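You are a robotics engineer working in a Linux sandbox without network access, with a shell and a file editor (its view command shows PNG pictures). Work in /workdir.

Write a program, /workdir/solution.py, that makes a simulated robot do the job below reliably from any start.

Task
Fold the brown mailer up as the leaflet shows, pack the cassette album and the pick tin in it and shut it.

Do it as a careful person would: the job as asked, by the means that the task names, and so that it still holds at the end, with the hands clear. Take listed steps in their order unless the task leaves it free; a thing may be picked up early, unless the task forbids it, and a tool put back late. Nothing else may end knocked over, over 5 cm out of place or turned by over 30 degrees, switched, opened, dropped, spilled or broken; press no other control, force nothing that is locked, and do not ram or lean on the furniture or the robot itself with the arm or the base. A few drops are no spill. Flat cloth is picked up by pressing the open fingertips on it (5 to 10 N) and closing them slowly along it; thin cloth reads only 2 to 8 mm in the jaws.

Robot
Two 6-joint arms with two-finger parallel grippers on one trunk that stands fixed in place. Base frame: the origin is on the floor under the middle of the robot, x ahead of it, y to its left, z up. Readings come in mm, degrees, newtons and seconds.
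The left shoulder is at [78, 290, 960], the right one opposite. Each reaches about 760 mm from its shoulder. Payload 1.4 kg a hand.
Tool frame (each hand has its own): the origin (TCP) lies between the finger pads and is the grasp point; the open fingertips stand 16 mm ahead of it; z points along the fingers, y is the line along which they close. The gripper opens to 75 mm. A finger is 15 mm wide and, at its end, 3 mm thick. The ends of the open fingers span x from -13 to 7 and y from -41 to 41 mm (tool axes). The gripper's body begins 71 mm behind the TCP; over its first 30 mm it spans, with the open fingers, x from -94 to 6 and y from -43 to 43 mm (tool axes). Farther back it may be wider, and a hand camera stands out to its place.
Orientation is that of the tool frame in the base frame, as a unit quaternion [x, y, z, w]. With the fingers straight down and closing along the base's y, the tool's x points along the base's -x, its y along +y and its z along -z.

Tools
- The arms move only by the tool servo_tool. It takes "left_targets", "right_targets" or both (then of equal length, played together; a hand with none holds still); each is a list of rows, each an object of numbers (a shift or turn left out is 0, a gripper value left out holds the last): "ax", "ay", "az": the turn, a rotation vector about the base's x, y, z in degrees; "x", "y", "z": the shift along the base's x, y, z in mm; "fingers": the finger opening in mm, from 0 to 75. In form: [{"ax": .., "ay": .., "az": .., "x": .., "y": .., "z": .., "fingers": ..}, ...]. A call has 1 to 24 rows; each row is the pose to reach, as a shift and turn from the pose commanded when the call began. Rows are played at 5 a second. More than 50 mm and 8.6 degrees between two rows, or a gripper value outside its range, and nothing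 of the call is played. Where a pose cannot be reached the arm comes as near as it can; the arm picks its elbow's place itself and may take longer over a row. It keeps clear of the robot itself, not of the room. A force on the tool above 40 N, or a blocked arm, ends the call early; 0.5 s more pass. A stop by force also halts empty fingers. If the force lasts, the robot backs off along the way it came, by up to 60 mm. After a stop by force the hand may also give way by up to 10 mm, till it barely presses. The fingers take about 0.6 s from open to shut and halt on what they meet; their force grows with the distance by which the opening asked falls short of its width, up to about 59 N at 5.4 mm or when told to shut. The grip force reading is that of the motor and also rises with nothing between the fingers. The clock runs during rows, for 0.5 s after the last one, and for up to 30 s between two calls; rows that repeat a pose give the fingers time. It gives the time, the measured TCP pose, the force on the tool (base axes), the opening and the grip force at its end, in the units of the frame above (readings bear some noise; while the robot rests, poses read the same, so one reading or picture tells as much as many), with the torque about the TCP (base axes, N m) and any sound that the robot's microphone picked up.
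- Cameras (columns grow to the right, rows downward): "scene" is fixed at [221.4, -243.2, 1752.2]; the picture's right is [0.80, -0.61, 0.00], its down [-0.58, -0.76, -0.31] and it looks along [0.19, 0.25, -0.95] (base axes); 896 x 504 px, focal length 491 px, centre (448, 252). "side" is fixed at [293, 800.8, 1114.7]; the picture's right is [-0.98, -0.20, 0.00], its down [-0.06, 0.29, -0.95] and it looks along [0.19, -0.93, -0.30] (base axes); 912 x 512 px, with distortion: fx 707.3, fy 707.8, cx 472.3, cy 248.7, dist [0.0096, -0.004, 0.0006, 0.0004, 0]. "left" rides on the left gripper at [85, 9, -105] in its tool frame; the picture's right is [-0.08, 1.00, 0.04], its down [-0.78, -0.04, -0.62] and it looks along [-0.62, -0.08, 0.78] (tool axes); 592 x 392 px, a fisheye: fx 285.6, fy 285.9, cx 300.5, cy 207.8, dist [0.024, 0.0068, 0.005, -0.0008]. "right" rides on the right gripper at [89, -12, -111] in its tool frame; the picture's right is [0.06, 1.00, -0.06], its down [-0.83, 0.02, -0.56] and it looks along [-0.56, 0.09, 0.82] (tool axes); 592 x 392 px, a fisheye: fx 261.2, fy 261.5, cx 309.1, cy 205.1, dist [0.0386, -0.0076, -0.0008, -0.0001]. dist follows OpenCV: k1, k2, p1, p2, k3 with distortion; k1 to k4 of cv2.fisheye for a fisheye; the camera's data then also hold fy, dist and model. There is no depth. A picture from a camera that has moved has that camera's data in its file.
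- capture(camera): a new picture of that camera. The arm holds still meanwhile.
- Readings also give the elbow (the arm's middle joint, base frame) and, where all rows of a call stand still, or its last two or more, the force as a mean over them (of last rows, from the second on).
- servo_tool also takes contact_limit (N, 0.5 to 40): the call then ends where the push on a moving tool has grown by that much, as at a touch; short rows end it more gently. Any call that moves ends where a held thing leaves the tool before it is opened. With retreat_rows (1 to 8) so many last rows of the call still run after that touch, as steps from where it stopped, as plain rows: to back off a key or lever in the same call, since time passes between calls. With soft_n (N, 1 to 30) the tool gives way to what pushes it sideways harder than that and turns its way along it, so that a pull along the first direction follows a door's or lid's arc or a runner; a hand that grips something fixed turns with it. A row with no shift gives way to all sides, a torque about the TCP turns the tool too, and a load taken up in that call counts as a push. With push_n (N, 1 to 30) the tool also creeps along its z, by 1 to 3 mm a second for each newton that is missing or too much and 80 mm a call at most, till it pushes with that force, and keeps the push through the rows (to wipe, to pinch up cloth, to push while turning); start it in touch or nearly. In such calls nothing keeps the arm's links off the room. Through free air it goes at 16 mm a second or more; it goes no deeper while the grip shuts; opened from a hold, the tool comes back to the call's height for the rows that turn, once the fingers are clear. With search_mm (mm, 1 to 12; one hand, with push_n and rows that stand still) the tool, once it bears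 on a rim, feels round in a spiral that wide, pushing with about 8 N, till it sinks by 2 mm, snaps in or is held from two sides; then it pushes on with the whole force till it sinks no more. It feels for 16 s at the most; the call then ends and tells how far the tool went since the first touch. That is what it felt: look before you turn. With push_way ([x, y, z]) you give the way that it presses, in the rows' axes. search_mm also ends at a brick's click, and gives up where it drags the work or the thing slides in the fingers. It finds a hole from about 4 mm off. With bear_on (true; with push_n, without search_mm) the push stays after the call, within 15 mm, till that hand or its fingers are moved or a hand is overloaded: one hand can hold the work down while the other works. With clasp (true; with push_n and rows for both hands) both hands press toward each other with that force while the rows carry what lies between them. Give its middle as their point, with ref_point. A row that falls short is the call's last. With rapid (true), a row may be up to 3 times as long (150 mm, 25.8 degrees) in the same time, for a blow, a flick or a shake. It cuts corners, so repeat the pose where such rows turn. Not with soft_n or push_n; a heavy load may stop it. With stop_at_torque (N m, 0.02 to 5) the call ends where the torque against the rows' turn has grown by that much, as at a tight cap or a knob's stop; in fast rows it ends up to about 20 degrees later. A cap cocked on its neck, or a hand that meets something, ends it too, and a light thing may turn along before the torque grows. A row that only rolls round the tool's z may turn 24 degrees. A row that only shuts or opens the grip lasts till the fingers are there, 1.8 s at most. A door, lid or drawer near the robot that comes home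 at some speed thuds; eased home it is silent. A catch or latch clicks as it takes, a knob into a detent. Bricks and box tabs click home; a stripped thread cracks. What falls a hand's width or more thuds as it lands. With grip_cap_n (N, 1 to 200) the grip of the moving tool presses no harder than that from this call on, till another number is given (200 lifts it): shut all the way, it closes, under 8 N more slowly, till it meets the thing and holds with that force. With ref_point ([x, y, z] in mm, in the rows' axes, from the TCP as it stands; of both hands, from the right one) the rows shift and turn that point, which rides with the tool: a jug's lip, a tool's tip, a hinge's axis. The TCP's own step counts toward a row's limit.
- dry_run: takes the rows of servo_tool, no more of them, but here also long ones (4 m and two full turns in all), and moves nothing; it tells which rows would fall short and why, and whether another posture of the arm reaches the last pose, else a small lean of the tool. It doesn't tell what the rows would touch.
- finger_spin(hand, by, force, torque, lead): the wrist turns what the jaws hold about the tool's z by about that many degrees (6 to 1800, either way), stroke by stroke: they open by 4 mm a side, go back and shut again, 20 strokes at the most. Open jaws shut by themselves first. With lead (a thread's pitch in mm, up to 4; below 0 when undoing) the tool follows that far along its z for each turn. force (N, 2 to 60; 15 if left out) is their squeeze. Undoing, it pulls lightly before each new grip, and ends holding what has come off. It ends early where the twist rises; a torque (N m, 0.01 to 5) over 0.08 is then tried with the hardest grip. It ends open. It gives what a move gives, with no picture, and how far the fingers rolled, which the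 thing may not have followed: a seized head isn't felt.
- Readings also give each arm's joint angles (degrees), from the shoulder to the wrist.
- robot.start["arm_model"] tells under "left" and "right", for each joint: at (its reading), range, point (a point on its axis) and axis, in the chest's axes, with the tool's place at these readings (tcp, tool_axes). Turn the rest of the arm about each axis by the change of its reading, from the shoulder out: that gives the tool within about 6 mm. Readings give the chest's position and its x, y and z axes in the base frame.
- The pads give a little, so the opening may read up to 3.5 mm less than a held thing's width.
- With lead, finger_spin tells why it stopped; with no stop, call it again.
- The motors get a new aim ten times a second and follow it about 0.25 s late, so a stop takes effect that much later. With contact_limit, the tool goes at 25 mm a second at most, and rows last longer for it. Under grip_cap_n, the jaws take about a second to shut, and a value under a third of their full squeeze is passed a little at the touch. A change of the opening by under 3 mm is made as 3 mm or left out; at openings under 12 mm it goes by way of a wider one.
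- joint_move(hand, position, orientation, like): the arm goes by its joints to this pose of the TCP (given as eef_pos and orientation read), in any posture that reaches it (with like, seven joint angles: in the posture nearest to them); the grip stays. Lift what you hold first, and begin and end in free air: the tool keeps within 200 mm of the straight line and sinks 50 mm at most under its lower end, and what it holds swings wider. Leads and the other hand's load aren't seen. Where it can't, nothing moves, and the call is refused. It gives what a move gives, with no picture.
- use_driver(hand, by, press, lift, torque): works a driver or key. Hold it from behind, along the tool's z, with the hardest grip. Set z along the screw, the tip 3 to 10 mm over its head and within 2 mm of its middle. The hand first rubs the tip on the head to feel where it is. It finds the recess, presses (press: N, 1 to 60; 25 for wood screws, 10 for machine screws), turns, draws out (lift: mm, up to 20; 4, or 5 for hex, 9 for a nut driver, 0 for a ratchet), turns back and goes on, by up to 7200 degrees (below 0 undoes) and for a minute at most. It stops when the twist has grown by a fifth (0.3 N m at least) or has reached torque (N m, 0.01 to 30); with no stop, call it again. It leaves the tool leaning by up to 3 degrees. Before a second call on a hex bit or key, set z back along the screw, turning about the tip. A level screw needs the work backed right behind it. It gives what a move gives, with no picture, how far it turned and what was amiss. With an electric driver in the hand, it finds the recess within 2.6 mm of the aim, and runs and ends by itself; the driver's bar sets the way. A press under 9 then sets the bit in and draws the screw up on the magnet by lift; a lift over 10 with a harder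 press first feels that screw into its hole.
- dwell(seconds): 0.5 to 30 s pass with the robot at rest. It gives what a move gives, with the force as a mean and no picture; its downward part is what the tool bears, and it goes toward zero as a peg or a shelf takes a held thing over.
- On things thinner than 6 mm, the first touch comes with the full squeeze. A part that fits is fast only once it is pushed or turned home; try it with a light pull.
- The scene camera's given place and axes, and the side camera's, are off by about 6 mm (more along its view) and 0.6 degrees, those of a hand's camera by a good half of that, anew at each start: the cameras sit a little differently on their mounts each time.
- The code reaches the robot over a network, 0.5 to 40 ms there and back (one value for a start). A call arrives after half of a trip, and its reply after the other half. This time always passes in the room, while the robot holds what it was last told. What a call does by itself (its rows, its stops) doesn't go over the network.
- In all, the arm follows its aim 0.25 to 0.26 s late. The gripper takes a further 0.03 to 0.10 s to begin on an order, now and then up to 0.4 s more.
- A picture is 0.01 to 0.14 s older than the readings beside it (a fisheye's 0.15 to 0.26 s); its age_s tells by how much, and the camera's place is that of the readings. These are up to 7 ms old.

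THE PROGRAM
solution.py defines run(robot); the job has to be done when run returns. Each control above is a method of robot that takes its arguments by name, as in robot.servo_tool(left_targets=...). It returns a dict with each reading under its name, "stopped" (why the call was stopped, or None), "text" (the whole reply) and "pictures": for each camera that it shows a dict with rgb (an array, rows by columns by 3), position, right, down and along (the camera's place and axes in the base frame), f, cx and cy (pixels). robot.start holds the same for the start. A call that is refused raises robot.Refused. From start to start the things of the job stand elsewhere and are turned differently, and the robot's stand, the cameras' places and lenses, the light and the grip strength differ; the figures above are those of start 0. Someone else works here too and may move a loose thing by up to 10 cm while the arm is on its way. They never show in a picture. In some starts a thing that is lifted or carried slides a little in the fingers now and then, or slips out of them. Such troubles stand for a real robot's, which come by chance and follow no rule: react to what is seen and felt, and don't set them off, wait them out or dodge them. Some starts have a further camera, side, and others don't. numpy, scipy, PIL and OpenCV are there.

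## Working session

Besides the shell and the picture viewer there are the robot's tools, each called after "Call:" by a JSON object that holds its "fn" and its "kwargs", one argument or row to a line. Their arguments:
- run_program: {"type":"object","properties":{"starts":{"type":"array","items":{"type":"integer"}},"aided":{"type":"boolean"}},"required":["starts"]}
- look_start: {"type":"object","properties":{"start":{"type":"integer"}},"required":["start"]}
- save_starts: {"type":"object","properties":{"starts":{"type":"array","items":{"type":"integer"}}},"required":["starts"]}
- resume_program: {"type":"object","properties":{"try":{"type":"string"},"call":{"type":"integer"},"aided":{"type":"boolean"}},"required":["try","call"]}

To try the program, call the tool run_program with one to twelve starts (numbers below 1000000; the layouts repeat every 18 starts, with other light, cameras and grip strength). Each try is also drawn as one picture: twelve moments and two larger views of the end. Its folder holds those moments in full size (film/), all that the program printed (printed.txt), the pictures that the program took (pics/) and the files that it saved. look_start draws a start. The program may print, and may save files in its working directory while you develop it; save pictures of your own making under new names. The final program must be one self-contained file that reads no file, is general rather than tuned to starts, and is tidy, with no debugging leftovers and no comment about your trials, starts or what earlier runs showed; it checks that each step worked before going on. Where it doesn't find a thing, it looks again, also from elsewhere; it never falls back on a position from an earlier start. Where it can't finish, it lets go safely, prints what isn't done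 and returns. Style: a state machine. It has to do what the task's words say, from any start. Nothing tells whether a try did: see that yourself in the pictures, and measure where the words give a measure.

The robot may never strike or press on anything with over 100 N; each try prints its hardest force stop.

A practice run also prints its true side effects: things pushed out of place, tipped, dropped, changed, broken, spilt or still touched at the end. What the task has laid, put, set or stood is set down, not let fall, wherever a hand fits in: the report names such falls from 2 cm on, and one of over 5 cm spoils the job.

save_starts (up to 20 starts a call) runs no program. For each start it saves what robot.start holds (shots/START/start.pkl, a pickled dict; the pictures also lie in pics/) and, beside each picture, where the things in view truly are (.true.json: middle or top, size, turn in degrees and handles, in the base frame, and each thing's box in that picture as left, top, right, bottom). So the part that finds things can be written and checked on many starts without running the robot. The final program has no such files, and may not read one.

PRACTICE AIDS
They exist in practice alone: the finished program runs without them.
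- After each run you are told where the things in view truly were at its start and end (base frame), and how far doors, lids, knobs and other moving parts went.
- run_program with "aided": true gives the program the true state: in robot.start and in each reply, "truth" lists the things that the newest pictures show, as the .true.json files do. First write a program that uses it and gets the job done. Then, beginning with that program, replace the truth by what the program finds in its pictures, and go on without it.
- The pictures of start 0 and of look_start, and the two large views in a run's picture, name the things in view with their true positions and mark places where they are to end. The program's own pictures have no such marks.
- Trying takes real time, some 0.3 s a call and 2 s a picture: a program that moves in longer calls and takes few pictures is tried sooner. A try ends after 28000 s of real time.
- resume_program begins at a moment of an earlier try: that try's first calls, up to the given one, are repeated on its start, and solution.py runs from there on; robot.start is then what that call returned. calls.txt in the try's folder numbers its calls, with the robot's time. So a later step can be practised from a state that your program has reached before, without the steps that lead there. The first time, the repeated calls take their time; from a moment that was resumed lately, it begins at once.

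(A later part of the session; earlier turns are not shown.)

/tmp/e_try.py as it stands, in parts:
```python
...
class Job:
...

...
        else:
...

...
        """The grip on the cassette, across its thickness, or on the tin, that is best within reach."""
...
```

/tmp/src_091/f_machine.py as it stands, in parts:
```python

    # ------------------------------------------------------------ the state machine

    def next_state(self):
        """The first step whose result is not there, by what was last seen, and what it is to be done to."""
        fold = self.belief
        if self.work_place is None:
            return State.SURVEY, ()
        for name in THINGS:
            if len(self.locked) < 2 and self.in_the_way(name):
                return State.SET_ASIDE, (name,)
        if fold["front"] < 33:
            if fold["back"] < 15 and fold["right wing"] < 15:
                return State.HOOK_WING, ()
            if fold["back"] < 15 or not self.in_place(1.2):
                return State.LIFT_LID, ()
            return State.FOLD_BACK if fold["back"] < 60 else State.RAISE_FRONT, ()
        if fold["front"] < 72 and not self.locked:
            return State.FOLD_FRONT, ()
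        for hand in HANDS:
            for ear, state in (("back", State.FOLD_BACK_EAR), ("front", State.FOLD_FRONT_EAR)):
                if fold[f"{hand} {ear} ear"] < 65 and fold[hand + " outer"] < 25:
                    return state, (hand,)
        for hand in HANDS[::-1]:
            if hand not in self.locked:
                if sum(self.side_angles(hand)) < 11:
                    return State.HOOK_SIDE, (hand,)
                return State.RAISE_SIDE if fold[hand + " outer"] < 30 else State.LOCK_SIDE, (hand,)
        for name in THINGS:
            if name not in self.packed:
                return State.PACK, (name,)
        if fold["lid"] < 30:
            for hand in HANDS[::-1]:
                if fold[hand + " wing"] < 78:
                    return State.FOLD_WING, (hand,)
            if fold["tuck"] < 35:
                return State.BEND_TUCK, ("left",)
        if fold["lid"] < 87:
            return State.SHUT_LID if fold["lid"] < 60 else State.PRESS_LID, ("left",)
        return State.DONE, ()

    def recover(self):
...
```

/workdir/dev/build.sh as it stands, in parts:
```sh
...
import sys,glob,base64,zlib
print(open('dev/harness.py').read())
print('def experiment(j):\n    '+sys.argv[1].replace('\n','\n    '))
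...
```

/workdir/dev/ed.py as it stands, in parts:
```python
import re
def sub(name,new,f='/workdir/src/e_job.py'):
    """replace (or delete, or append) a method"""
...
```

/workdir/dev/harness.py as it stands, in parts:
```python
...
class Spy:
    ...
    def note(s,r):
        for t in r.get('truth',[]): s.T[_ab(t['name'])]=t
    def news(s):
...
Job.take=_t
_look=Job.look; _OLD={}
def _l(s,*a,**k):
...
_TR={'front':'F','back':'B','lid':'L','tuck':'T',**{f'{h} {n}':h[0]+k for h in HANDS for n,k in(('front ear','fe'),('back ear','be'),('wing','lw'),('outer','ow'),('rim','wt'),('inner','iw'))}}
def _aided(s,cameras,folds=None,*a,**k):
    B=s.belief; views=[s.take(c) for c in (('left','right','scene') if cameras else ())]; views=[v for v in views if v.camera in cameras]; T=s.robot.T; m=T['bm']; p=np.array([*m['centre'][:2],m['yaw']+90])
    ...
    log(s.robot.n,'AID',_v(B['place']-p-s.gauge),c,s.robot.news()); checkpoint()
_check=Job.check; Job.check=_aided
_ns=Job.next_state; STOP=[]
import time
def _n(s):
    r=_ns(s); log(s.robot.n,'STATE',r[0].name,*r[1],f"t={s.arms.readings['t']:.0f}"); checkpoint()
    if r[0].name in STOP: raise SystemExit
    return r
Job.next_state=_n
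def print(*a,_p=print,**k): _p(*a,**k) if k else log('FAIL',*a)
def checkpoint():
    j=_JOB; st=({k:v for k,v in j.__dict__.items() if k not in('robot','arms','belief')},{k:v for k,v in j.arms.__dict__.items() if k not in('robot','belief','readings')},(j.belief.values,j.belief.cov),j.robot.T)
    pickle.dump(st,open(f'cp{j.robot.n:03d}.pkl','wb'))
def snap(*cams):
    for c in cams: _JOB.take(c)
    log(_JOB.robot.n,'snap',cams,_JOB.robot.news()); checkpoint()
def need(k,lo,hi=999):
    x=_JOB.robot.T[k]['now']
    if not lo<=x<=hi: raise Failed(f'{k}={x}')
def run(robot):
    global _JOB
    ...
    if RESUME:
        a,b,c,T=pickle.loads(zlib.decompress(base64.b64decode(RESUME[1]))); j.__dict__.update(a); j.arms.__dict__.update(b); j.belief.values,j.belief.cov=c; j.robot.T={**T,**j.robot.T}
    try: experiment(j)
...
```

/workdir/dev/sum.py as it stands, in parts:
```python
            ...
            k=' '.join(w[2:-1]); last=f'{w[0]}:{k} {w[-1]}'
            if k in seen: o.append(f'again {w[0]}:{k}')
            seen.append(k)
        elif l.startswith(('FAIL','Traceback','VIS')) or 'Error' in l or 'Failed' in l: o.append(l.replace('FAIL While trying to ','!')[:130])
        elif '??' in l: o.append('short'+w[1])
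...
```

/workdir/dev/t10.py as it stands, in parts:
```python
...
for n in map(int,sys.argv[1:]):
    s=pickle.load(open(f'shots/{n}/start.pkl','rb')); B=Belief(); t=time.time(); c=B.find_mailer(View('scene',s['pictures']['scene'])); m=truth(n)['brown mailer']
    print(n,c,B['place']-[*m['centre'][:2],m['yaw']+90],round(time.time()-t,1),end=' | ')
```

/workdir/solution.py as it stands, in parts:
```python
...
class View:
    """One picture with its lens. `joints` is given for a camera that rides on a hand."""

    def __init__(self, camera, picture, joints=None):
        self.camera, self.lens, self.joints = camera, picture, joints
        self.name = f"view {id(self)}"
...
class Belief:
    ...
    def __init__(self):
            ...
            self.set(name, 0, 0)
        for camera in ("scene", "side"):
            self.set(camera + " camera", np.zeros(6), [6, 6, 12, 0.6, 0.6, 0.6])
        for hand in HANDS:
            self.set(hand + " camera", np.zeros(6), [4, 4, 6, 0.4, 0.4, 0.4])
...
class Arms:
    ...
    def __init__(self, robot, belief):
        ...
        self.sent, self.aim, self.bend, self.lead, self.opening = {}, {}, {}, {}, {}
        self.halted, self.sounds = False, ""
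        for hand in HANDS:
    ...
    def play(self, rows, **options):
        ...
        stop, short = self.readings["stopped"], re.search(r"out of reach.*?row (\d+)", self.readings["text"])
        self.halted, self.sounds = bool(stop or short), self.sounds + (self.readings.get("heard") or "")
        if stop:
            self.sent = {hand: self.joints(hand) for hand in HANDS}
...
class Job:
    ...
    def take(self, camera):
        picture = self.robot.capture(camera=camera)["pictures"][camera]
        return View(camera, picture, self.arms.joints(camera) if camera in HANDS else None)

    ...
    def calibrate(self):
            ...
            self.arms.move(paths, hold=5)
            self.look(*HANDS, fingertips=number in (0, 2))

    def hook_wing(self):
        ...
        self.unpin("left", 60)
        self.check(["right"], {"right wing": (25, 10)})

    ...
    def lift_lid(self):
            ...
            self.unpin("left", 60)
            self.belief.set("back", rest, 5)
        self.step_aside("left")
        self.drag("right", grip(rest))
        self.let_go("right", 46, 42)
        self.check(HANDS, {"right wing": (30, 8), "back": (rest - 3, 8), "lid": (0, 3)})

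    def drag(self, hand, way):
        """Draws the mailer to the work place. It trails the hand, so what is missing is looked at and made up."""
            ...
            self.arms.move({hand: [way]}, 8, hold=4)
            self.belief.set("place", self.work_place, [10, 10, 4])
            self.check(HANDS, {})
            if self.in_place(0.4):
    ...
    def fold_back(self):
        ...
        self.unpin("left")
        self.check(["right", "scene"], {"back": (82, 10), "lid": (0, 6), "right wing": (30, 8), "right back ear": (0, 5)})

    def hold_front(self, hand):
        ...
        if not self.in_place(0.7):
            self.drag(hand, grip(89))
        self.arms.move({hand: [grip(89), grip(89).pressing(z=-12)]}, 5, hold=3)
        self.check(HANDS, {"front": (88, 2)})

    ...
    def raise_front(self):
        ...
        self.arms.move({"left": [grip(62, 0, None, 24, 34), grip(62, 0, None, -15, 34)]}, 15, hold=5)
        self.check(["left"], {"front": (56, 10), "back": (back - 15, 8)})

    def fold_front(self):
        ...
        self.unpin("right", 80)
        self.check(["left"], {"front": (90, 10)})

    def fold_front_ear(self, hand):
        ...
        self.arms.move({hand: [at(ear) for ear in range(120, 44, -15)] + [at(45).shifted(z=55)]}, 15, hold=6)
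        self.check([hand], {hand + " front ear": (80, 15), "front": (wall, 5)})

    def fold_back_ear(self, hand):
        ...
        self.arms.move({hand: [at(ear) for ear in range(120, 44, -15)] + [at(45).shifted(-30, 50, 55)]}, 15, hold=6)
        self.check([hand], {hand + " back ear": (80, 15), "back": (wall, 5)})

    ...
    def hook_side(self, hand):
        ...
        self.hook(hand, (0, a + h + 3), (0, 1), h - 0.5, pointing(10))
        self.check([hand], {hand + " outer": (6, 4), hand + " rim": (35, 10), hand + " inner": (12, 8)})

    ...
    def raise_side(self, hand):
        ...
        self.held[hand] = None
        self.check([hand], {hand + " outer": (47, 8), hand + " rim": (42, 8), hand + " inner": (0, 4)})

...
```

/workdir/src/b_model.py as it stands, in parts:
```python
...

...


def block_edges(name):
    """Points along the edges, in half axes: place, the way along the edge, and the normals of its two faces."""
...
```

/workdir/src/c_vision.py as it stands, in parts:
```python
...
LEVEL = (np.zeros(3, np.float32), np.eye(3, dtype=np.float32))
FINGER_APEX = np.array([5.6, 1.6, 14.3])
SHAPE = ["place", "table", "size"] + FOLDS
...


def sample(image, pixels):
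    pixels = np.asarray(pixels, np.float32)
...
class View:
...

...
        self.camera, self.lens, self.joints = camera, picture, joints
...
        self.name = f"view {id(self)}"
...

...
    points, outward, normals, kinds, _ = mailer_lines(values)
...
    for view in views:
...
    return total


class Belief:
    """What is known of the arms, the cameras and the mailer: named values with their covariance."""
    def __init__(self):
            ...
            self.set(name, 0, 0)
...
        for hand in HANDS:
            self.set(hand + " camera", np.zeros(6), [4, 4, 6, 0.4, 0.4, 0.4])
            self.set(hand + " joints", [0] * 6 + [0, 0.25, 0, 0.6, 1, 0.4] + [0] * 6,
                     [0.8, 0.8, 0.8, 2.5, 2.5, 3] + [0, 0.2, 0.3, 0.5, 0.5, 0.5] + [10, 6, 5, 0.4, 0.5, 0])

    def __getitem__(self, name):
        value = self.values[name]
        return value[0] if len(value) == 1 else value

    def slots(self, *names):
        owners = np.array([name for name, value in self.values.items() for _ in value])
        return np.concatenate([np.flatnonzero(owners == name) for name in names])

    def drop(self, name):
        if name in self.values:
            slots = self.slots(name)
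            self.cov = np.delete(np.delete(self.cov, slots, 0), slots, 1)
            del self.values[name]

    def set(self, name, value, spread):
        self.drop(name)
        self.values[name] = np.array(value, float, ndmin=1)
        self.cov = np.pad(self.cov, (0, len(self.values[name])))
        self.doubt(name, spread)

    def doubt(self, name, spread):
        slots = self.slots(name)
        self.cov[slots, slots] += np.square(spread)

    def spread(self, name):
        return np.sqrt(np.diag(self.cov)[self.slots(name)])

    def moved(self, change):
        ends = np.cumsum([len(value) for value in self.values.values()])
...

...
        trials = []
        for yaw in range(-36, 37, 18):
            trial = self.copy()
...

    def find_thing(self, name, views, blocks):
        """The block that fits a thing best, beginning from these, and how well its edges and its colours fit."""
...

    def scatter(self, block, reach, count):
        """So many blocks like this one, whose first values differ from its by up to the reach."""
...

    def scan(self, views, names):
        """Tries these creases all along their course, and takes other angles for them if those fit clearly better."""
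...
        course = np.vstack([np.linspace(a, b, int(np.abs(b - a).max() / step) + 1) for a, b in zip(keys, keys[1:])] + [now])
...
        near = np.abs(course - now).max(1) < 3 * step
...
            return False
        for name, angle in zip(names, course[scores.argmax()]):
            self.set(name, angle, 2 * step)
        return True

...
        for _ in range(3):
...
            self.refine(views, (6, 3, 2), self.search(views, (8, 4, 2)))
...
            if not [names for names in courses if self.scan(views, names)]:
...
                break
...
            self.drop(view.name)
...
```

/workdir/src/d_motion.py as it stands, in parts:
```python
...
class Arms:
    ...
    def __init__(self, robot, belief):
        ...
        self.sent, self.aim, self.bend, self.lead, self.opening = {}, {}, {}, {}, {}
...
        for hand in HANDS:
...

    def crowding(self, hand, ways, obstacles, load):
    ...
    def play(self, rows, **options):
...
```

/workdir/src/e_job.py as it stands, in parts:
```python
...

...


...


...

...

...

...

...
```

```bash
cd /workdir && python3 - <<'P'
from dev.ed import *
V='src/c_vision.py'; F='src/f_machine.py'
# ---- vision
rep('''    """One picture with its lens. `joints` is given for a camera that rides on a hand."""

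    def __init__(self, camera, picture, joints=None):
        self.camera, self.lens, self.joints = camera, picture, joints''','''    """One picture with its lens. For a camera on a hand, the arm's joint readings are given, and whether it is loaded."""

    def __init__(self, camera, picture, joints=None, loaded=False):
        self.camera, self.lens, self.joints = camera, picture, joints
        self.play = PLAY * (3 if loaded else 1)''',V)
rep('''

SHAPE = ["place", "table", "size"] + FOLDS
PLAY = [0.12, 0.12, 0.15, 0.25, 0.25, 0.25]
''','',V)
rep('''FINGER_APEX = np.array([5.6, 1.6, 14.3])
''','''FINGER_APEX = np.array([5.6, 1.6, 14.3])
SHAPE = ["place", "table", "size"] + FOLDS
PLAY = np.array([0.12, 0.12, 0.15, 0.25, 0.25, 0.25])       # of the joints, in degrees
''',V)
rep('''        for camera in ("scene", "side"):
            self.set(camera + " camera", np.zeros(6), [6, 6, 12, 0.6, 0.6, 0.6])
''','''        self.set("scene camera", np.zeros(6), [6, 6, 12, 0.6, 0.6, 0.6])
''',V)
sub('find_mailer','''
    def found_anew(self, view):
        """The belief after looking for the mailer all over the table, and how many of its points agree with the view."""
        trials = []
        for yaw in range(-36, 37, 18):
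            trial = self.copy()
            trial.set("place", self["place"] + [0, 0, yaw], [70, 100, 8])
            trials.append((trial, len(trial.refine([view], (5, 3, 2, 2), trial.search([view], (5, 3, 2), 6000))[0])))
        return max(trials, key=lambda pair: pair[1])
''',V)
sub('scan','''
    def scan(self, views, names):
        """Tries these creases all along their course, and takes other angles for them if those fit clearly better."""
        keys, now = np.reshape(COURSES[names], (-1, len(names))), np.array([self[name] for name in names])
        step = 1.5 if names[0] in ("back", "lid") else 4
        course = np.vstack([np.linspace(a, b, int(np.abs(b - a).max() / step) + 1) for a, b in zip(keys, keys[1:])] + [now])
        scores = np.array([evidence({**self.values, **dict(zip(names, angles[:, None]))}, views) for angles in course])
        near = np.abs(course - now).max(1) < 3 * step
        if scores[~near].max() < scores[near].max() + 3:
            return False
        for name, angle in zip(names, course[scores.argmax()]):
            self.set(name, angle, 2 * step)
        return True
''',V)
sub('track','''
    def track(self, views, courses=()):
        """Follows the mailer from where it should be, and checks these courses. Gives the evidence for the result."""
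        riding = [view for view in views if view.joints is not None]
        for view in riding:
            self.set(view.name, np.zeros(6), view.play)
        for _ in range(3):
            before = self.cov
            self.refine(views, (6, 3, 2), self.search(views, (8, 4, 2)))
            after, self.cov = self.cov, before
            if not [names for names in courses if self.scan(views, names)]:
                self.cov = after
                break
        result = evidence(self.values, views)
        for view in riding:
            self.drop(view.name)
        return result
''',V)
rep('''class Belief:''','''def evidence(values, views):
    """How much speaks for this state of the mailer: its lines in view count for it where they show, else against it."""
    points, outward, normals, kinds, _ = mailer_lines(values)
    points, tangents, total = points[kinds <= BEND], np.cross(normals, outward)[kinds <= BEND], 0
    for view in views:
        pose = view.pose(values)
        shown = ~hidden_by_mailer(values, pose[0], points) & (sample(view.lit, view.project(pose, points)[None])[0] > 0.99)
        total += (view.edge_scores(1 if view.joints is None else 2, pose, points, tangents)[shown] - 0.25).sum()
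    return total


class Belief:''',V)
rep('''    def scatter(self, block, reach, count):''','''    def scatter(self, block, reach, count):''',V)

# ---- job
rep('''PIN_FORCE = 16
''','''PIN_FORCE = 16
CAMERAS = (*HANDS, "scene")
LOOKOUTS = (((280, 420, 930), 0), ((330, 190, 920), 20), ((340, 400, 900), 20))     # of the left hand: place and lean
LOCKED = {"outer": 89.6, "rim": 80, "inner": 99, "back ear": 89.5, "front ear": 89.5}
''')
rep('''        self.locked, self.packed = set(), set()
''','''        self.things = {}                        # the blocks of the things whose place on the table is known
        self.clicks = Counter()                 # how many tabs have clicked home on each side
        self.locked, self.packed = set(), set()
        self.tries = Counter()
''')
rep('''self.arms.joints(camera) if camera in HANDS else None)''','''self.arms.joints(camera) if camera in HANDS else None, self.held.get(camera))''')
sub('look','')
sub('check','''
    def check(self, folds, slide=4):
        """Looks at the mailer after a step that should have left these folds at these angles, give or take."""
        fixed = {f"{hand} {name}": (angle, 0) for hand in self.locked for name, angle in LOCKED.items()}
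        if self.locked:
            fixed.update(dict.fromkeys(("front", "back"), (89.5, 0.7) if len(self.locked) == 2 else (87, 2)))
        self.belief.doubt("place", [slide, slide, slide / 2])
        for name in FOLDS:
            if name in fixed or name in folds:
                self.belief.set(name, *{**folds, **fixed}[name])
            else:
                self.belief.doubt(name, 2 if abs(self.belief[name]) > 5 else 0.5)
        views, before = [self.take(camera) for camera in CAMERAS], self.belief.copy()
        loose = [names for names in COURSES if names[0] not in fixed]
        fit = self.belief.track(views, [names for names in loose if names[0] in folds])
        if fit < 25:
            for trial in (before.found_anew(views[-1])[0], before):
                other = trial.track(views, loose)
                if other > fit + 8:
                    self.belief.values, self.belief.cov, fit = trial.values, trial.cov, other
        return fit
''')
sub('obstacles','''
    def obstacles(self):
        return np.vstack([mailer_lines(self.belief.values)[0], *(block_points(*thing) for thing in self.things.values())])
''')
sub('parked','''
    def lookout(self, hand, number):
        point, lean = LOOKOUTS[number % len(LOOKOUTS)]
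        return Way(*self.arms.from_room(hand, mirror(hand) @ point, pointing(lean)), WIDE)
''')
sub('survey','''
    def survey(self):
        """Finds the mailer, and learns the arms' errors from how the hands' cameras see it."""
        self.arms.move({hand: [self.lookout(hand, self.tries[State.SURVEY, ()] - 1)] for hand in HANDS}, hold=4)
        for camera in CAMERAS[::-1]:
            found, count = self.belief.found_anew(self.take(camera))
            if count > 150:
                break
        else:
            raise Failed("the mailer is not to be seen")
        self.belief.values, self.belief.cov = found.values, found.cov
        self.calibrate()
        x, y, _ = self.belief["place"]
        self.work_place = np.array([max(303 + 1.7 * self.belief["size"][1], x - 25), np.clip(y / 4, -30, -5), 0])
''')
rep('''            self.look(*HANDS, fingertips=number in (0, 2))
''','''            for hand in HANDS:
                view = self.take(hand)
                if number in (0, 2):
                    self.belief.learn_fingertips(view, self.arms.gap(hand))
                self.belief.track([view])

    def missing(self):
        return [name for name in THINGS if name not in (*self.things, *self.packed, *self.held.values())]

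    def in_tray(self, blocks):
        (a, b, _), (origin, axes) = self.belief["size"], self.arms.mailer_axes("left")
        return (np.abs((blocks[..., :3] - origin) @ axes)[..., :2] < [b, a]).all(-1) & (len(self.locked) == 2)

    def tray_floor(self):
        return CARD + THINGS["cassette"][1] * ("cassette" in self.packed)

    def find_things(self):
        """Looks over the table and into the tray from several places."""
        views, first = [], 2 * self.tries[State.FIND_THINGS, ()] - 1
        for number in (first, first + 1):
            for hand in HANDS:
                self.travel(hand, self.lookout(hand, number), 130)
            views += [self.take(camera) for camera in CAMERAS]
        for name in self.missing():
            blocks = np.vstack([self.belief.scatter([470, 0, self.belief["table"], 0, roll, *THINGS[name]], (240, 600, 0, 180), 20000)
                                for roll in (0, 90)])
            blocks[:, 2] += self.tray_floor() * self.in_tray(blocks)
            block, fit = self.belief.find_thing(name, views, blocks)
            if min(fit) > 0.55 and self.in_tray(block) and not stands(block):
                self.packed.add(name)
            elif min(fit) > 0.55:
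                self.things[name] = block
''')
rep('''        self.check([hand], {})
        heights''','''        self.check({})
        heights''')
rep('''self.check(["right"], {"right wing": (25, 10)})''','''self.check({"right wing": (25, 10)})''')
rep('''self.check(HANDS, {"right wing": (30, 8), "back": (rest - 3, 8), "lid": (0, 3)})''','''self.check({"right wing": (27, 6), "back": (rest - 3, 5), "lid": (0, 2)}, 8)''')
rep('''            self.belief.set("back", rest, 5)
''','')
rep('''self.drag("right", grip(rest))''','''self.drag("right", grip(rest), {"back": (rest, 4), "right wing": (39, 3)})''')
rep('''def drag(self, hand, way):''','''def drag(self, hand, way, folds):''')
rep('''            self.belief.set("place", self.work_place, [10, 10, 4])
            self.check(HANDS, {})''','''            self.belief.set("place", self.work_place, 0)
            self.check(folds, 12)''')
rep('''self.check(["right", "scene"], {"back": (82, 10), "lid": (0, 6), "right wing": (30, 8), "right back ear": (0, 5)})''','''self.check({"back": (79, 6), "lid": (0, 3), **both("back ear", -4, 3)})''')
rep('''self.drag(hand, grip(89))''','''self.drag(hand, grip(89), {"front": (87, 3)})''')
rep('''self.check(HANDS, {"front": (88, 2)})''','''self.check({"front": (88, 2)}, 6)''')
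rep('''self.check(["left"], {"front": (56, 10), "back": (back - 15, 8)})''','''self.check({"front": (56, 6), "back": (min(back, 68), 5)})''')
rep('''self.check(["left"], {"front": (90, 10)})''','''self.check({"front": (85, 5), **both("front ear", -15, 4)}, 6)''')
rep('''self.check([hand], {hand + " front ear": (80, 15), "front": (wall, 5)})''','''self.check({hand + " front ear": (87, 4)})''')
rep('''self.check([hand], {hand + " back ear": (80, 15), "back": (wall, 5)})''','''self.check({hand + " back ear": (86, 4), "back": (wall - 2, 4)})''')
rep('''self.check([hand], {hand + " outer": (6, 4), hand + " rim": (35, 10), hand + " inner": (12, 8)})''','''self.check({hand + " outer": (0, 1), hand + " rim": (16, 6), hand + " inner": (0, 2)})''')
rep('''self.check([hand], {hand + " outer": (47, 8), hand + " rim": (42, 8), hand + " inner": (0, 4)})''','''self.check({hand + " outer": (44, 5), hand + " rim": (44, 5), hand + " inner": (0, 2)})''')
sub('tuck_side','''
    def tuck_side(self, hand):
        """Folds the inner wall down."""
        self.arms.move({hand: [self.astride_side(bend) for bend in (104, 115)]}, 4, hold=2)
        self.arms.move({hand: [self.astride_side(bend) for bend in (124, 132)]}, 4, hold=2)
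        self.arms.move({hand: [self.astride_side(bend) for bend in (142, 155)]}, 6, hold=2)

    def seat_tabs(self, hand):
        """Squeezes the double wall and draws its inner side down till the tabs click into their slots."""
        shut = self.astride_side(180)

        def clamp(height):
            return Way([*shut.tip[:2], height], shut.axes, 8)

        self.arms.grip(hand, self.arms.opening[hand], 25)
        self.arms.move({hand: [clamp(16)]}, 2, hold=5)
        if self.arms.gap(hand) > 16.5:
            self.arms.move({hand: [clamp(self.here(hand).tip[2] + 3)]}, 2, hold=5)
        for squeeze in (8, 13):
            if self.arms.clicks < 2 * len(self.locked) + 2 and 10 < self.arms.grip(hand, 8, squeeze) < 22:
                self.arms.move({hand: [clamp(self.here(hand).tip[2] - 13)]}, 1.5, hold=3)
        self.arms.grip(hand, self.arms.gap(hand) + 16)
        self.arms.move({hand: [self.here(hand).shifted(-35, -12, 70)]}, 20, hold=5)

    def check_side(self, hand):
        if self.held[OTHER[hand]] == "ear":
            self.release(OTHER[hand])
        if self.arms.clicks >= 2 * len(self.locked) + 2:
            self.locked.add(hand)
        folds = {name: (self.belief[name], 5) for name in ("lid", "right wing", OTHER[hand] + " back ear")}
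        self.check({**folds, "back": (85, 6), hand + " outer": (89, 3), hand + " rim": (75, 5), hand + " inner": (102, 5)}, 6)

    def seat_side(self, hand):
        """Seats a side wall that is folded but has not clicked. One that stays folded after two more squeezes is in."""
        self.hold_front(OTHER[hand])
        astride = self.astride_side(155)
        self.travel(hand, astride.shifted(-35, 0, 70), 100)
        self.arms.move({hand: [astride.shifted(v=8, z=6)]}, 10, hold=2)
        self.seat_tabs(hand)
        self.check_side(hand)
        if self.tries[State.SEAT_SIDE, (hand,)] > 1 and sum(self.side_angles(hand)) > 260:
            self.locked.add(hand)
            self.arms.clicks = 2 * len(self.locked)
''')
rep('''        self.tuck_side(hand)
        if not self.locked:
            self.release(helper)
        self.check([hand], {hand + " outer": (88, 4), hand + " rim": (82, 6), hand + " inner": (96, 6), "back": (86, 5)})
        outer, rim, inner = self.side_angles(hand)
        if outer > 80 and rim + inner > 165:
            self.locked.add(hand)
''','''        self.tuck_side(hand)
        self.seat_tabs(hand)
        self.check_side(hand)
''')
D='src/d_motion.py'
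rep('''self.halted, self.sounds = False, ""''','''self.halted, self.clicks = False, 0''',D)
rep('''        self.halted, self.sounds = bool(stop or short), self.sounds + (self.readings.get("heard") or "")
''','''        self.halted = bool(stop or short)
        self.clicks += (self.readings.get("heard") or "").count("click")
''',D)
rep('''def block_edges(name):''','''def stands(block):
    return block_extent(block)[2] > block_extent(block)[1]


def block_edges(name):''','src/b_model.py')
rep('''class Job:''','''def both(name, angle, spread):
    return {f"{hand} {name}": (angle, spread) for hand in HANDS}


class Job:''')
s=open('src/e_job.py').read(); a=s.index('    def grasp(self'); b=s.index('    def fold_wing(self')
s=s[:a]+'''    def grasp(self, hand, block):
        """The grip across a thing's width that is best within reach: from above if it stands, else aslant."""
        _, width, height = block_extent(block)
        if stands(block):
            grips = [(rot("z", 90) @ pointing(lean, 0, 90), lean / 4) for lean in (0, 4, 8, 12)]
        else:
            grips = [(pointing(lean), (35 - lean) / 2) for lean in (35, 20, 5)]
        point = block[:3] + max(height - 26, 4) * UP
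        ways = [(Way(*self.arms.from_room(hand, point, rot("z", block[3] + swing) @ axes), min(width + 35, WIDE)), cost)
                for axes, cost in grips for swing in (0, 180)]
        return max(ways, key=lambda pair: min(self.arms.margin(hand, [pair[0], pair[0].back(50)]), 20) - pair[1])[0]

'''+s[a:].replace('    def grasp(self, hand, name):','    def grasp_old(self, hand, name):')
open('/tmp/e_try.py','w').write(s)
P
python3 - <<'P'
from dev.clr import *
# reach of tin grasps over places and yaws: which options are needed?
j=job((400,-15,0)); import collections
for opts in ([(35,0)],[(35,0),(20,0),(5,0)],[(35,0),(35,90)]):
    bad=0;n=0;B=[]
    for x in range(300,661,40):
        for y in range(-540,-219,60):
            for yaw in range(0,180,20):
                m=max(j.arms.margin('right',[w,w.back(50)]) for lean,sw in opts for s in(0,180) for w in[Way(*j.arms.from_room('right',np.array([x,y,744.]),rot('z',yaw+s+sw)@pointing(lean)),75)])
                n+=1
                if m<3: bad+=1;B.append((x,y))
    print(opts,bad,n,dict(collections.Counter(B)))
P
```

```text
[(35, 0)] 104 540 {(300, -540): 4, (300, -480): 5, (300, -420): 5, (300, -360): 5, (300, -300): 5, (300, -240): 5, (340, -540): 3, (340, -480): 3, (340, -420): 3, (340, -360): 3, (340, -300): 3, (340, -240): 3, (540, -540): 1, (580, -540): 2, (580, -480): 2, (580, -420): 1, (580, -360): 1, (580, -240): 1, (620, -540): 4, (620, -480): 4, (620, -420): 3, (620, -360): 2, (620, -300): 2, (620, -240): 2, (660, -540): 9, (660, -480): 6, (660, -420): 5, (660, -360): 4, (660, -300): 4, (660, -240): 4}
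[(35, 0), (20, 0), (5, 0)] 55 540 {(540, -540): 1, (580, -540): 2, (580, -480): 2, (580, -420): 1, (620, -540): 4, (620, -480): 4, (620, -420): 3, (620, -360): 2, (620, -300): 2, (620, -240): 2, (660, -540): 9, (660, -480): 6, (660, -420): 5, (660, -360): 4, (660, -300): 4, (660, -240): 4}
[(35, 0), (35, 90)] 22 540 {(300, -480): 1, (300, -420): 2, (300, -360): 2, (300, -300): 3, (300, -240): 2, (660, -540): 9, (660, -480): 3}
```

```bash
cd /workdir && python3 - <<'P'
from dev.ed import *
s=open('src/e_job.py').read(); a=s.index('    def grasp(self'); b=s.index('    def fold_wing(self')
s=s[:a]+'''    def grasp(self, hand, block):
        """The grip on a thing that is best within reach, and its width: from above if it stands, else aslant."""
        length, width, height = block_extent(block)
        if stands(block):
            grips = [(90, pointing(lean, 0, 90), width, lean / 4) for lean in (0, 4, 8, 12)]
        else:
            grips = [(0, pointing(35), width, 0), (90, pointing(35), length, 10 if length < WIDE else np.inf)]
        point = block[:3] + max(height - 26, 4) * UP
        choices = [(Way(*self.arms.from_room(hand, point, rot("z", block[3] + swing + half) @ axes), min(across + 35, WIDE)), across, cost)
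                   for swing, axes, across, cost in grips for half in (0, 180)]
        merits = [min(self.arms.margin(hand, [way, way.back(50)]), 20) - cost for way, _, cost in choices]
        return choices[np.argmax(merits)][:2]

    def confirm(self, hand, name, block, yaw_reach):
        """Looks at a thing from just above the place where it should be."""
        seen, fit = self.belief.find_thing(name, [self.take(hand)], self.belief.scatter(block, (15, 15, 0, yaw_reach), 1500))
        if np.hypot(*(seen - block)[:2]) > 25 or sum(fit) < 0.4:
            raise Failed(f"the {name} is not where it should be")
        self.things[name] = seen

    def feel_load(self, hand):
        """Makes sure that the thing is still between the fingers."""
        name = self.held[hand]
        if abs(self.arms.gap(hand) - self.load_width) > 9:
            self.held[hand] = None
            raise Failed(f"the {name} is not in the {hand} hand's grip")

    def pick_up(self, name):
        """Lifts a thing just off the table, with the hand on its side."""
        hand = "left" if self.things[name][1] > self.work_place[1] else "right"
        if self.locked:
            self.release(hand)
            self.release(OTHER[hand])
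        self.travel(hand, self.grasp(hand, self.things[name])[0].back(50), 110)
        self.confirm(hand, name, self.things.pop(name), 15)
        self.load = self.things.pop(name)
        way, self.load_width = self.grasp(hand, self.load)
        self.arms.move({hand: [way.back(40), way]}, 12, hold=2)
        self.arms.grip(hand, 0, 20)
        self.held[hand] = name
        self.feel_load(hand)
        self.load_width = self.arms.gap(hand)
        self.arms.move({hand: [self.here(hand).shifted(z=10)]}, 20, hold=2)
        self.feel_load(hand)

    def in_the_way(self, name):
        """Whether a thing stands where the hands will pass when they fold the mailer."""
        u, v, z = (block_points(name, self.things[name]) - [*self.work_place[:2], self.belief["table"]]).T
        return ((np.abs(v) < 268) & (u < 235) | (np.abs(v) < 340) & (u < 85) & (z > 30)).any()

    def set_aside(self, name, hand):
        """Moves a thing out of the hands' way, just above the table."""
        block, (aside, axes) = self.load.copy(), (366, pointing()) if stands(self.load) else (320, pointing(35))
        block[0] = np.clip(block[0], self.belief["place"][0] + 40, self.work_place[0] + 100)
        block[1] = self.work_place[1] + SIDE[hand] * aside
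        way = Way(*self.arms.from_room(hand, block[:3] + max(block_extent(block)[2] - 26, 4) * UP, axes), 0)
        self.arms.move({hand: [way.shifted(z=10)]}, 15, hold=2)
        self.set_down(hand, way, 30, 60)
        self.confirm(hand, name, block, 180)

    def set_down(self, hand, way, room, back):
        self.feel_load(hand)
        self.arms.move({hand: [way, way.pressing(z=-2)]}, 4, hold=2)
        self.let_go(hand, min(self.load_width + room, WIDE), back)

    def pack(self, name, hand):
        """Lays a thing flat in the tray: the cassette on its floor, the tin on the cassette."""
        b, floor = self.belief["size"][1], self.tray_floor()
        if stands(self.load):
            self.tip_in(hand, np.array([b - 20, 0, floor]))
        else:
            way = Way((b - 55, 0, floor + 4), pointing(35) if name == "tin" else pointing(0, 35, 90), 0)
            self.travel(hand, way.shifted(z=15), 90, self.load[5])
            self.set_down(hand, way, 14, 80)
        self.packed.add(name)
        self.check({})

    def tip_in(self, hand, foot):
        """Stands a thing aslant in the tray, then lets it down along the front finger."""
        length, thickness, height = block_extent(self.load)

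        def at(slope, lean, past, opening):
            axes = pointing(lean, 0, 90)
            return Way(foot + height * np.array([-cos(slope), 0, sin(slope)]) + past * axes[:, 2], axes, opening, -1)

        held = at(48, 42, 26, thickness)
        held.opening = 0
        self.travel(hand, held.shifted(-4, 0, 15), 125, length + 10)
        self.feel_load(hand)
        self.arms.move({hand: [held]}, 5, hold=2)
        self.held[hand] = None
        self.arms.move({hand: [at(48, 42, 26, thickness + 6), at(44, 38, 18, 36), at(33, 25, 8, 36), at(28, 25, -10, 36)]}, 4, hold=2)
        self.arms.move({hand: [self.here(hand).back(70)]}, 20, hold=5)

'''+s[b:]
open('src/e_job.py','w').write(s)
rep('''        self.clicks = Counter()                 # how many tabs have clicked home on each side
''','''        self.load, self.load_width = None, 0    # the block of the thing last picked up, and its width in the fingers
''')
rep('''self.check([hand], {hand + " wing": (88, 10), "lid": (0, 8)})''','''self.check({hand + " wing": (86, 4), "lid": (2, 4)})''')
rep('''self.check([hand], {"tuck": (50, 10), "lid": (0, 8)})''','''self.check({"tuck": (48, 6), "lid": (-1, 4)})''')
rep('''        self.check([hand], {})
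        a, b, h = self.belief["size"]
        crease''','''        self.check({})
        a, b, h = self.belief["size"]
        crease''')
rep('''        self.check(HANDS, {"lid": (90, 10), "tuck": (90, 5)})''','''        self.robot.dwell(seconds=3)
        self.check({"lid": (90, 4), "tuck": (89, 3)}, 6)''')
open('src/f_machine.py','w').write('''
    # ------------------------------------------------------------ the state machine

    def next_state(self):
        """The first step whose result is not there, by what was last seen, and what it is to be done to."""
        if self.work_place is None:
            return State.SURVEY, ()
        if self.missing():
            return State.FIND_THINGS, ()
        for hand, name in self.held.items():
            if name in THINGS:
                return State.PACK if len(self.locked) == 2 else State.SET_ASIDE, (name, hand)
        for name in THINGS:
            if name in self.things and (len(self.locked) == 2 or self.in_the_way(name) and self.tries[State.PICK_UP, (name,)] < 4):
                return State.PICK_UP, (name,)
        return self.next_for_lid() if len(self.locked) == 2 else self.next_for_tray()

    def next_for_tray(self):
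        fold = self.belief
        if fold["front"] < 33:
            if fold["back"] < 15 and fold["right wing"] < 15:
                return State.HOOK_WING, ()
            if fold["back"] < 15 or not self.in_place(1.2):
                return State.LIFT_LID, ()
            return State.FOLD_BACK if fold["back"] < 60 else State.RAISE_FRONT, ()
        if fold["front"] < 72:
            return State.FOLD_FRONT, ()
        for hand in HANDS:
            for ear, state in (("back", State.FOLD_BACK_EAR), ("front", State.FOLD_FRONT_EAR)):
                if fold[f"{hand} {ear} ear"] < 60 and fold[hand + " outer"] < 25:
                    return state, (hand,)
        hand = "left" if self.locked else "right"
        outer, rim, inner = self.side_angles(hand)
        if outer < 30:
            return State.HOOK_SIDE if 2 * outer + rim + inner < 10 else State.RAISE_SIDE, (hand,)
        return State.SEAT_SIDE if outer > 80 and rim + inner > 150 else State.LOCK_SIDE, (hand,)

    def next_for_lid(self):
        fold = self.belief
        if fold["lid"] < 30:
            for hand in HANDS[::-1]:
                if fold[hand + " wing"] < 75:
                    return State.FOLD_WING, (hand,)
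            if fold["tuck"] < 33:
                return State.BEND_TUCK, ("left",)
        if fold["lid"] < 87:
            return State.SHUT_LID if fold["lid"] < 60 else State.PRESS_LID, ("left",)
        return State.DONE, ()

    def recover(self):
        """After a step that failed: frees the hands of the mailer, and looks at all of it afresh."""
        for hand in HANDS:
            if self.held[hand] in THINGS:
                self.arms.opening[hand] = 0
                self.arms.move({hand: [self.here(hand).back(30)]}, 15, hold=3)
            else:
                self.let_go(hand, np.clip(self.arms.gap(hand) + 12, 32 * bool(self.held[hand]), WIDE), 45)
        for hand in HANDS:
            if not self.held[hand]:
                self.step_aside(hand)
        if self.work_place is not None:
            self.check({name: (self.belief[name], 4) for name in FOLDS}, 10)

    def put_back(self, hand):
        if self.held[hand] in THINGS:
            way = self.grasp(hand, self.load)[0]
            way.opening = 0
            self.travel(hand, way.shifted(z=15), 125, self.load[5])
            self.set_down(hand, way, 30, 60)

    def withdraw(self, hand):
        if self.held[hand] not in THINGS:
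            self.release(hand)
            self.travel(hand, self.lookout(hand, 0), 130)

    def attempt(self, purpose, step, *arguments):
        try:
            step(*arguments)
        except Failed as failure:
            print(f"While trying to {purpose.format(*arguments)}: {failure}")
            return False
        return True

    def run(self):
        state, arguments = self.next_state()
        while state is not State.DONE and self.tries[state, arguments] < TRIES.get(state, 5):
            self.tries[state, arguments] += 1
            if not self.attempt(state.value, getattr(self, state.name.lower()), *arguments):
                self.attempt("get clear", self.recover) or self.attempt("get clear", self.recover)
            state, arguments = self.next_state()
        for hand in HANDS:
            self.attempt("put back what the {} hand holds", self.put_back, hand)
            self.attempt("withdraw the {} hand", self.withdraw, hand)
        if state is State.DONE:
            print("The mailer is folded, packed and shut.")
        else:
            left = ["fold the tray"] * (len(self.locked) < 2) + [f"pack the {name}" for name in THINGS if name not in self.packed]
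            print(f"Could not {state.value.format(*arguments)}. Not done: {', '.join(left + ['shut the mailer'])}.")


class State(Enum):
    SURVEY = "find the mailer"
    FIND_THINGS = "find the cassette and the tin"
    PICK_UP = "pick up the {}"
    SET_ASIDE = "move the {} out of the way"
    HOOK_WING = "get a wing of the lid off the table"
    LIFT_LID = "lift the lid"
    FOLD_BACK = "fold up the back wall"
    RAISE_FRONT = "get the front wall off the table"
    FOLD_FRONT = "fold up the front wall"
    FOLD_BACK_EAR = "fold in the {} back ear"
    FOLD_FRONT_EAR = "fold in the {} front ear"
    HOOK_SIDE = "get the {} side flap off the table"
    RAISE_SIDE = "fold up the {} side wall"
    LOCK_SIDE = "roll the {} side wall into its slots"
    SEAT_SIDE = "press the {} side wall's tabs home"
    PACK = "pack the {}"
    FOLD_WING = "fold in the lid's {} wing"
    BEND_TUCK = "fold the tuck flap"
    SHUT_LID = "shut the lid"
    PRESS_LID = "press the lid home"
    DONE = "done"


TRIES = {State.HOOK_WING: 10, State.HOOK_SIDE: 8, State.PICK_UP: 10, State.FIND_THINGS: 10}


def run(robot):
    Job(robot).run()
''')
# ---- harness: unaided checks, truth only for logging
h=open('dev/harness.py').read()
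a=h.index('_look=Job.look'); b=h.index("_TR={"); h=h[:a]+h[b:]
a=h.index('def _aided'); b=h.index('_ns=Job.next_state')
h=h[:a]+'''_check=Job.check
def _c(s,folds,slide=4):
    B=s.belief; r=s.robot; pre=(dict(B.values),B.cov.copy(),folds,slide,set(s.locked),dict(s.held)); n0=r.n; t0=time.process_time()
    fit=_check(s,folds,slide); T=r.T; pickle.dump(pre,open(f'pre{r.n:03d}.pkl','wb')); tag='SEE'; o=' '.join(f'{_TR[n]}:{B[n]:.0f}' for n in folds if abs(B[n])>3 or len(folds)<6)
    if T:
        m=T['bm']; p=np.array([*m['centre'][:2],m['yaw']+90])
        if not hasattr(s,'gauge'): s.gauge=(B['place']-p)*[1,1,0]
        e=B['place']-p-s.gauge; bad=[f"{_TR[n]}:{B[n]:.0f}/{T[_TR[n]]['now']:.0f}" for n in FOLDS if _TR[n] in T and T[_TR[n]].get('n',0)>n0 and abs(B[n]-T[_TR[n]]['now'])>(10 if 'ear' in n else 7)]
        if bad or (np.abs(e)>[5,5,2]).any(): tag='VIS'
        o=f"e{_i(e)} {' '.join(bad)} | {o}"
    else: o=f"{_i(B['place'])} {o}"
    log(r.n,tag,f'{fit:.0f}',o,'|',r.news(),f'{time.process_time()-t0:.0f}s'); checkpoint(); return fit
Job.check=_c
_ft=Belief.find_thing
def _f(s,name,views,blocks):
    b,fit=_ft(s,name,views,blocks); r=_JOB.robot; t=r.T.get({'cassette':'ca','tin':'pt'}[name])
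    log(r.n,'THING',name,_i(b),f'fit {fit[0]:.2f} {fit[1]:.2f}',f"e{_i([*(b[:2]-t['centre'][:2]),(b[3]-t['yaw']+90)%180-90])} tilt {t['tilt']}" if t else ''); return b,fit
Belief.find_thing=_f
'''+h[b:]
h=h.replace("s.T[_ab(t['name'])]=t","s.T[_ab(t['name'])]={**t,'n':s.n}")
h=h.replace("""def print(*a,_p=print,**k): _p(*a,**k) if k else log('FAIL',*a)""","""def print(*a,_p=print,**k): _p(*a,**k) if k else log('OK' if 'packed and shut' in str(a) else 'FAIL',*a)""")
h=h.replace("""st=({k:v for k,v in j.__dict__.items() if k not in('robot','arms','belief')},""","""st=({k:v if k!='tries' else {(a.name,b):c for (a,b),c in v.items()} for k,v in j.__dict__.items() if k not in('robot','arms','belief')},""")
h=h.replace("j.__dict__.update(a);","j.__dict__.update(a); j.tries=Counter({(State[x],y):z for (x,y),z in j.tries.items()});")
open('dev/harness.py','w').write(h)
s=open('dev/sum.py').read().replace("elif l.startswith(('FAIL','Traceback','VIS'))","elif ' VIS ' in l: o.append(l.split('|')[0].strip())\n        elif l.startswith(('FAIL','Traceback'))").replace("if k in seen:","if k in seen and 'PICK' not in k:"); open('dev/sum.py','w').write(s)
P
grep -n "sounds\|self.look(\|parked\|block_lines\|fetch" src/*.py; dev/build.sh 'j.run()'; python3 -m pyflakes solution.py 2>/dev/null | head
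cat > dev/replay.py <<'P'
"""replays the checks of recorded aided runs (085-091) through the present Job.check"""
import os; os.environ['OPENBLAS_NUM_THREADS']='1'
from dev.ds import *
cv2.setNumThreads(1)
K={'front':'F','back':'B','lid':'L','tuck':'T',**{f'{h} {n}':h[0]+k for h in HANDS for n,k in(('front ear','fe'),('back ear','be'),('wing','lw'),('outer','ow'),('rim','wt'),('inner','iw'))}}
def hints(st,last,B,run):
    s,_,h=st.partition(' ')
    if not last: return {},4
    if s=='LOCK_SIDE': return {**{n:(B[n],5) for n in("lid","right wing",OTHER[h]+" back ear")},"back":(85,6),h+" outer":(89,3),h+" rim":(75,5),h+" inner":(102,5)},6
    return {'HOOK_WING':({"right wing":(25,10)},4),'LIFT_LID':({"right wing":(27,6),"back":(27,5),"lid":(0,2)},8),
    'FOLD_BACK':({"back":(79,6),"lid":(0,3),**both("back ear",-4,3)},4),'RAISE_FRONT':({"front":(56,6),"back":(68,5)},4),'FOLD_FRONT':({"front":(85,5),**both("front ear",-15,4)},6),
    'FOLD_BACK_EAR':({h+" back ear":(86,4),'back':(B['back']-2,4)},4),'FOLD_FRONT_EAR':({h+" front ear":(87,4)},4),'HOOK_SIDE':({h+" outer":(0,1),h+" rim":(16,6),h+" inner":(0,2)},4),
    'RAISE_SIDE':({h+" outer":(44,5),h+" rim":(44 if '/09' in run else 18,5),h+" inner":(0,2)},4),
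    'FOLD_WING':({h+" wing":(86,4),"lid":(2,4)},4),'BEND_TUCK':({"tuck":(48,6),"lid":(-1,4)},4),'SHUT_LID':({"lid":(90,4),"tuck":(89,3)},6)}.get(s,({},4))
def step(j,run,n,st,last,gauge,verbose=False):
    B=j.belief; ds={d['camera']:d for d in(ld(run,k) for k in(n-2,n-1,n))}; T=ds['scene']['truth']; m=T['bm']; p=np.array([*m['centre'][:2],m['yaw']+90])+gauge
    j.held=held=pickle.load(open(f'{run}/cp{n:03d}.pkl','rb'))[0]['held']
    for c,d in ds.items(): d['view'].play=PLAY*(3 if held.get(c) else 1)
    j.take=lambda c: ds[c]['view']; H,slide=hints(st,last,B,run)
    j.locked={h for h in HANDS if T[h[0]+'ow']['now']>85 and T[h[0]+'wt']['now']+T[h[0]+'iw']['now']>170}
    if 'wing' in held.values(): B.set('place',p+B.random.normal(size=3)*[8,8,3],0); H={'back':(30,4),'right wing':(39,3)}; slide=12
    elif 'front wall' in held.values() and not last: H={'front':(88,2)}; slide=6
    t=time.time(); fit=j.check(H,slide); t=time.time()-t
    e=B['place']-p; bad=[f"{K[f]}={B[f]:.0f}({T[K[f]]['now']:.0f})" for f in FOLDS if abs(B[f]-T[K[f]]['now'])>(10 if 'ear' in f else 7) and not(j.locked and f=='back')]
    flag=bad or (np.abs(e)>[5,5,2]).any()
    if verbose: sheet([draw(d['view'],B,None,380) for d in ds.values()],2)
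    return f"{'*' if flag else ' '} {n} {st}{'' if last else ' (mid)'} e{e} fit={fit:.0f} {' '.join(bad)} {t:.0f}s"
def begin(run):
    j=jobat(ld(run,checks(run)[0][0]-2)); m=ld(run,2)['truth']['bm']
    for n in('cassette','tin','cassette size','tin size','side camera'): j.belief.drop(n)
    return j,(j.belief['place']-[*m['centre'][:2],0])*[1,1,0]
if __name__=='__main__':
    if sys.argv[1]=='one':
        r=R(sys.argv[2]); j,g=begin(r); n=int(sys.argv[3]); j.belief.values,j.belief.cov=pickle.load(open(f'/workdir/rp/{os.path.basename(r)}_{n}.pkl','rb'))
        print(step(j,r,*[c for c in checks(r) if c[0]==n][0],g,True))
    else:
      for r in (RUNS[::-1][int(sys.argv[1])::2] if len(sys.argv[1])==1 else map(R,sys.argv[1:])):
        j,g=begin(r); name=os.path.basename(r)
        with open(f'/workdir/rp/{name}.txt','w') as f:
            for c in checks(r):
                pickle.dump((j.belief.values,j.belief.cov),open(f'/workdir/rp/{name}_{c[0]}.pkl','wb')); print(step(j,r,*c,g),file=f,flush=True)
P
rm -f rp/*; (nohup python3 -m dev.replay 0 > /tmp/s0.log 2>&1 &) ; (nohup python3 -m dev.replay 1 > /tmp/s1.log 2>&1 &); sleep 150; cat /tmp/s0.log; grep -h -o "fit=[-0-9]*" rp/091_start9.txt | cut -c5- | tr '\n' ' '; echo; grep '^\*' rp/*.txt
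```

```text
92 121 66 79 61 84 126 126 109 98 62 84 96 87 108 105 79 92 94 53 69 76 67 71 36 25 72 41 57 39 50 41 42 43 58 74 86 
rp/091_start1.txt:* 126 FOLD_BACK_EAR left e[5.  1.2 0.5] fit=89  2s
rp/091_start1.txt:* 133 FOLD_FRONT_EAR left e[5.  0.5 0.6] fit=66  2s
rp/091_start1.txt:* 153 FOLD_BACK_EAR right e[5.6 1.6 0.6] fit=80  2s
rp/091_start1.txt:* 160 FOLD_FRONT_EAR right e[ 6.   1.8 -0.1] fit=75  1s
rp/091_start1.txt:* 164 HOOK_SIDE right (mid) e[6.3 1.5 0.1] fit=76  1s
rp/091_start4.txt:* 238 LOCK_SIDE right e[ 5.6 -2.1  0.4] fit=87  2s
rp/091_start4.txt:* 245 HOOK_SIDE left (mid) e[ 5.3 -1.1  0.1] fit=72  1s
rp/091_start4.txt:* 249 HOOK_SIDE left (mid) e[ 5.6 -1.3 -0.1] fit=70  1s
rp/091_start4.txt:* 253 HOOK_SIDE left (mid) e[ 5.7 -1.3 -0. ] fit=52  1s
rp/091_start4.txt:* 300 PACK cassette (mid) e[ 5.  -0.2 -0.3] fit=50  1s
rp/091_start4.txt:* 342 FOLD_WING right e[ 5.  -0.9 -0.1] fit=53  2s
rp/091_start4.txt:* 368 BEND_TUCK left e[ 2.2 -0.6 -0.5] fit=56 T=55(47) 2s
rp/091_start4.txt:* 375 SHUT_LID left (mid) e[ 3.3 -0.5 -0.1] fit=70 T=56(47) 1s
rp/091_start7.txt:* 247 RAISE_SIDE left e[3.1 1.3 0.6] fit=57 lbe=75(89) lwt=54(45) 2s
rp/091_start9.txt:* 157 FOLD_FRONT_EAR left e[ 5.  -0.7  0.5] fit=87  1s
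rp/091_start9.txt:* 169 FOLD_BACK_EAR right (mid) e[ 6.4 -0.3 -0.3] fit=108  1s
rp/091_start9.txt:* 177 FOLD_BACK_EAR right e[ 6.3 -0.  -0.2] fit=105  2s
rp/091_start9.txt:* 184 FOLD_FRONT_EAR right e[ 6.9 -0.4  0.1] fit=79  1s
rp/091_start9.txt:* 188 HOOK_SIDE right (mid) e[ 7.1 -0.3  0.2] fit=92  1s
rp/091_start9.txt:* 201 HOOK_SIDE right e[ 6.4 -0.4 -0.1] fit=94  2s
rp/091_start9.txt:* 210 RAISE_SIDE right e[ 7.2 -0.9  0. ] fit=53  2s
rp/091_start9.txt:* 236 LOCK_SIDE right e[ 6.6 -0.3  0.2] fit=69  2s
rp/091_start9.txt:* 243 HOOK_SIDE left (mid) e[ 6.9 -0.6 -0.3] fit=76  1s
rp/091_start9.txt:* 247 HOOK_SIDE left (mid) e[ 7.1 -0.7 -0.1] fit=67  1s
rp/091_start9.txt:* 260 HOOK_SIDE left e[7.4 0.7 0.2] fit=71  2s
rp/091_start9.txt:* 269 RAISE_SIDE left e[ 6.6 -0.   0.5] fit=36  2s
rp/091_start9.txt:* 283 LOCK_SIDE left e[ 7.2 -1.5  0.8] fit=25  2s
rp/091_start9.txt:* 292 PACK cassette (mid) e[ 6.6 -1.3 -0.3] fit=72  1s
rp/091_start9.txt:* 303 PACK cassette e[ 5.6 -1.  -0.3] fit=41  1s
rp/091_start9.txt:* 308 PACK tin (mid) e[ 6.  -1.5  1. ] fit=57  1s
rp/091_start9.txt:* 319 PACK tin e[ 7.1 -1.   1.1] fit=39  1s
rp/091_start9.txt:* 327 FOLD_WING right (mid) e[ 5.2 -0.4  0.8] fit=50  1s
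rp/091_start9.txt:* 334 FOLD_WING right e[ 5.6 -0.2  0.3] fit=41  2s
rp/091_start9.txt:* 345 FOLD_WING left (mid) e[ 5.5 -1.4  0.8] fit=42  1s
rp/091_start9.txt:* 352 FOLD_WING left e[ 5.3 -0.6  0.1] fit=43  2s
rp/091_start9.txt:* 360 BEND_TUCK left e[ 5.4 -0.7  0.1] fit=58  2s
rp/091_start9.txt:* 367 SHUT_LID left (mid) e[ 6.  -0.7 -0.1] fit=74  1s
```

```bash
cd /workdir && sed -i 's/(np.abs(e)>\[5,5,2\]).any(): tag/(np.abs(e)>[9,7,2.5]).any(): tag/' dev/harness.py && dev/build.sh 'j.run()'
```

```text
(no output)
```

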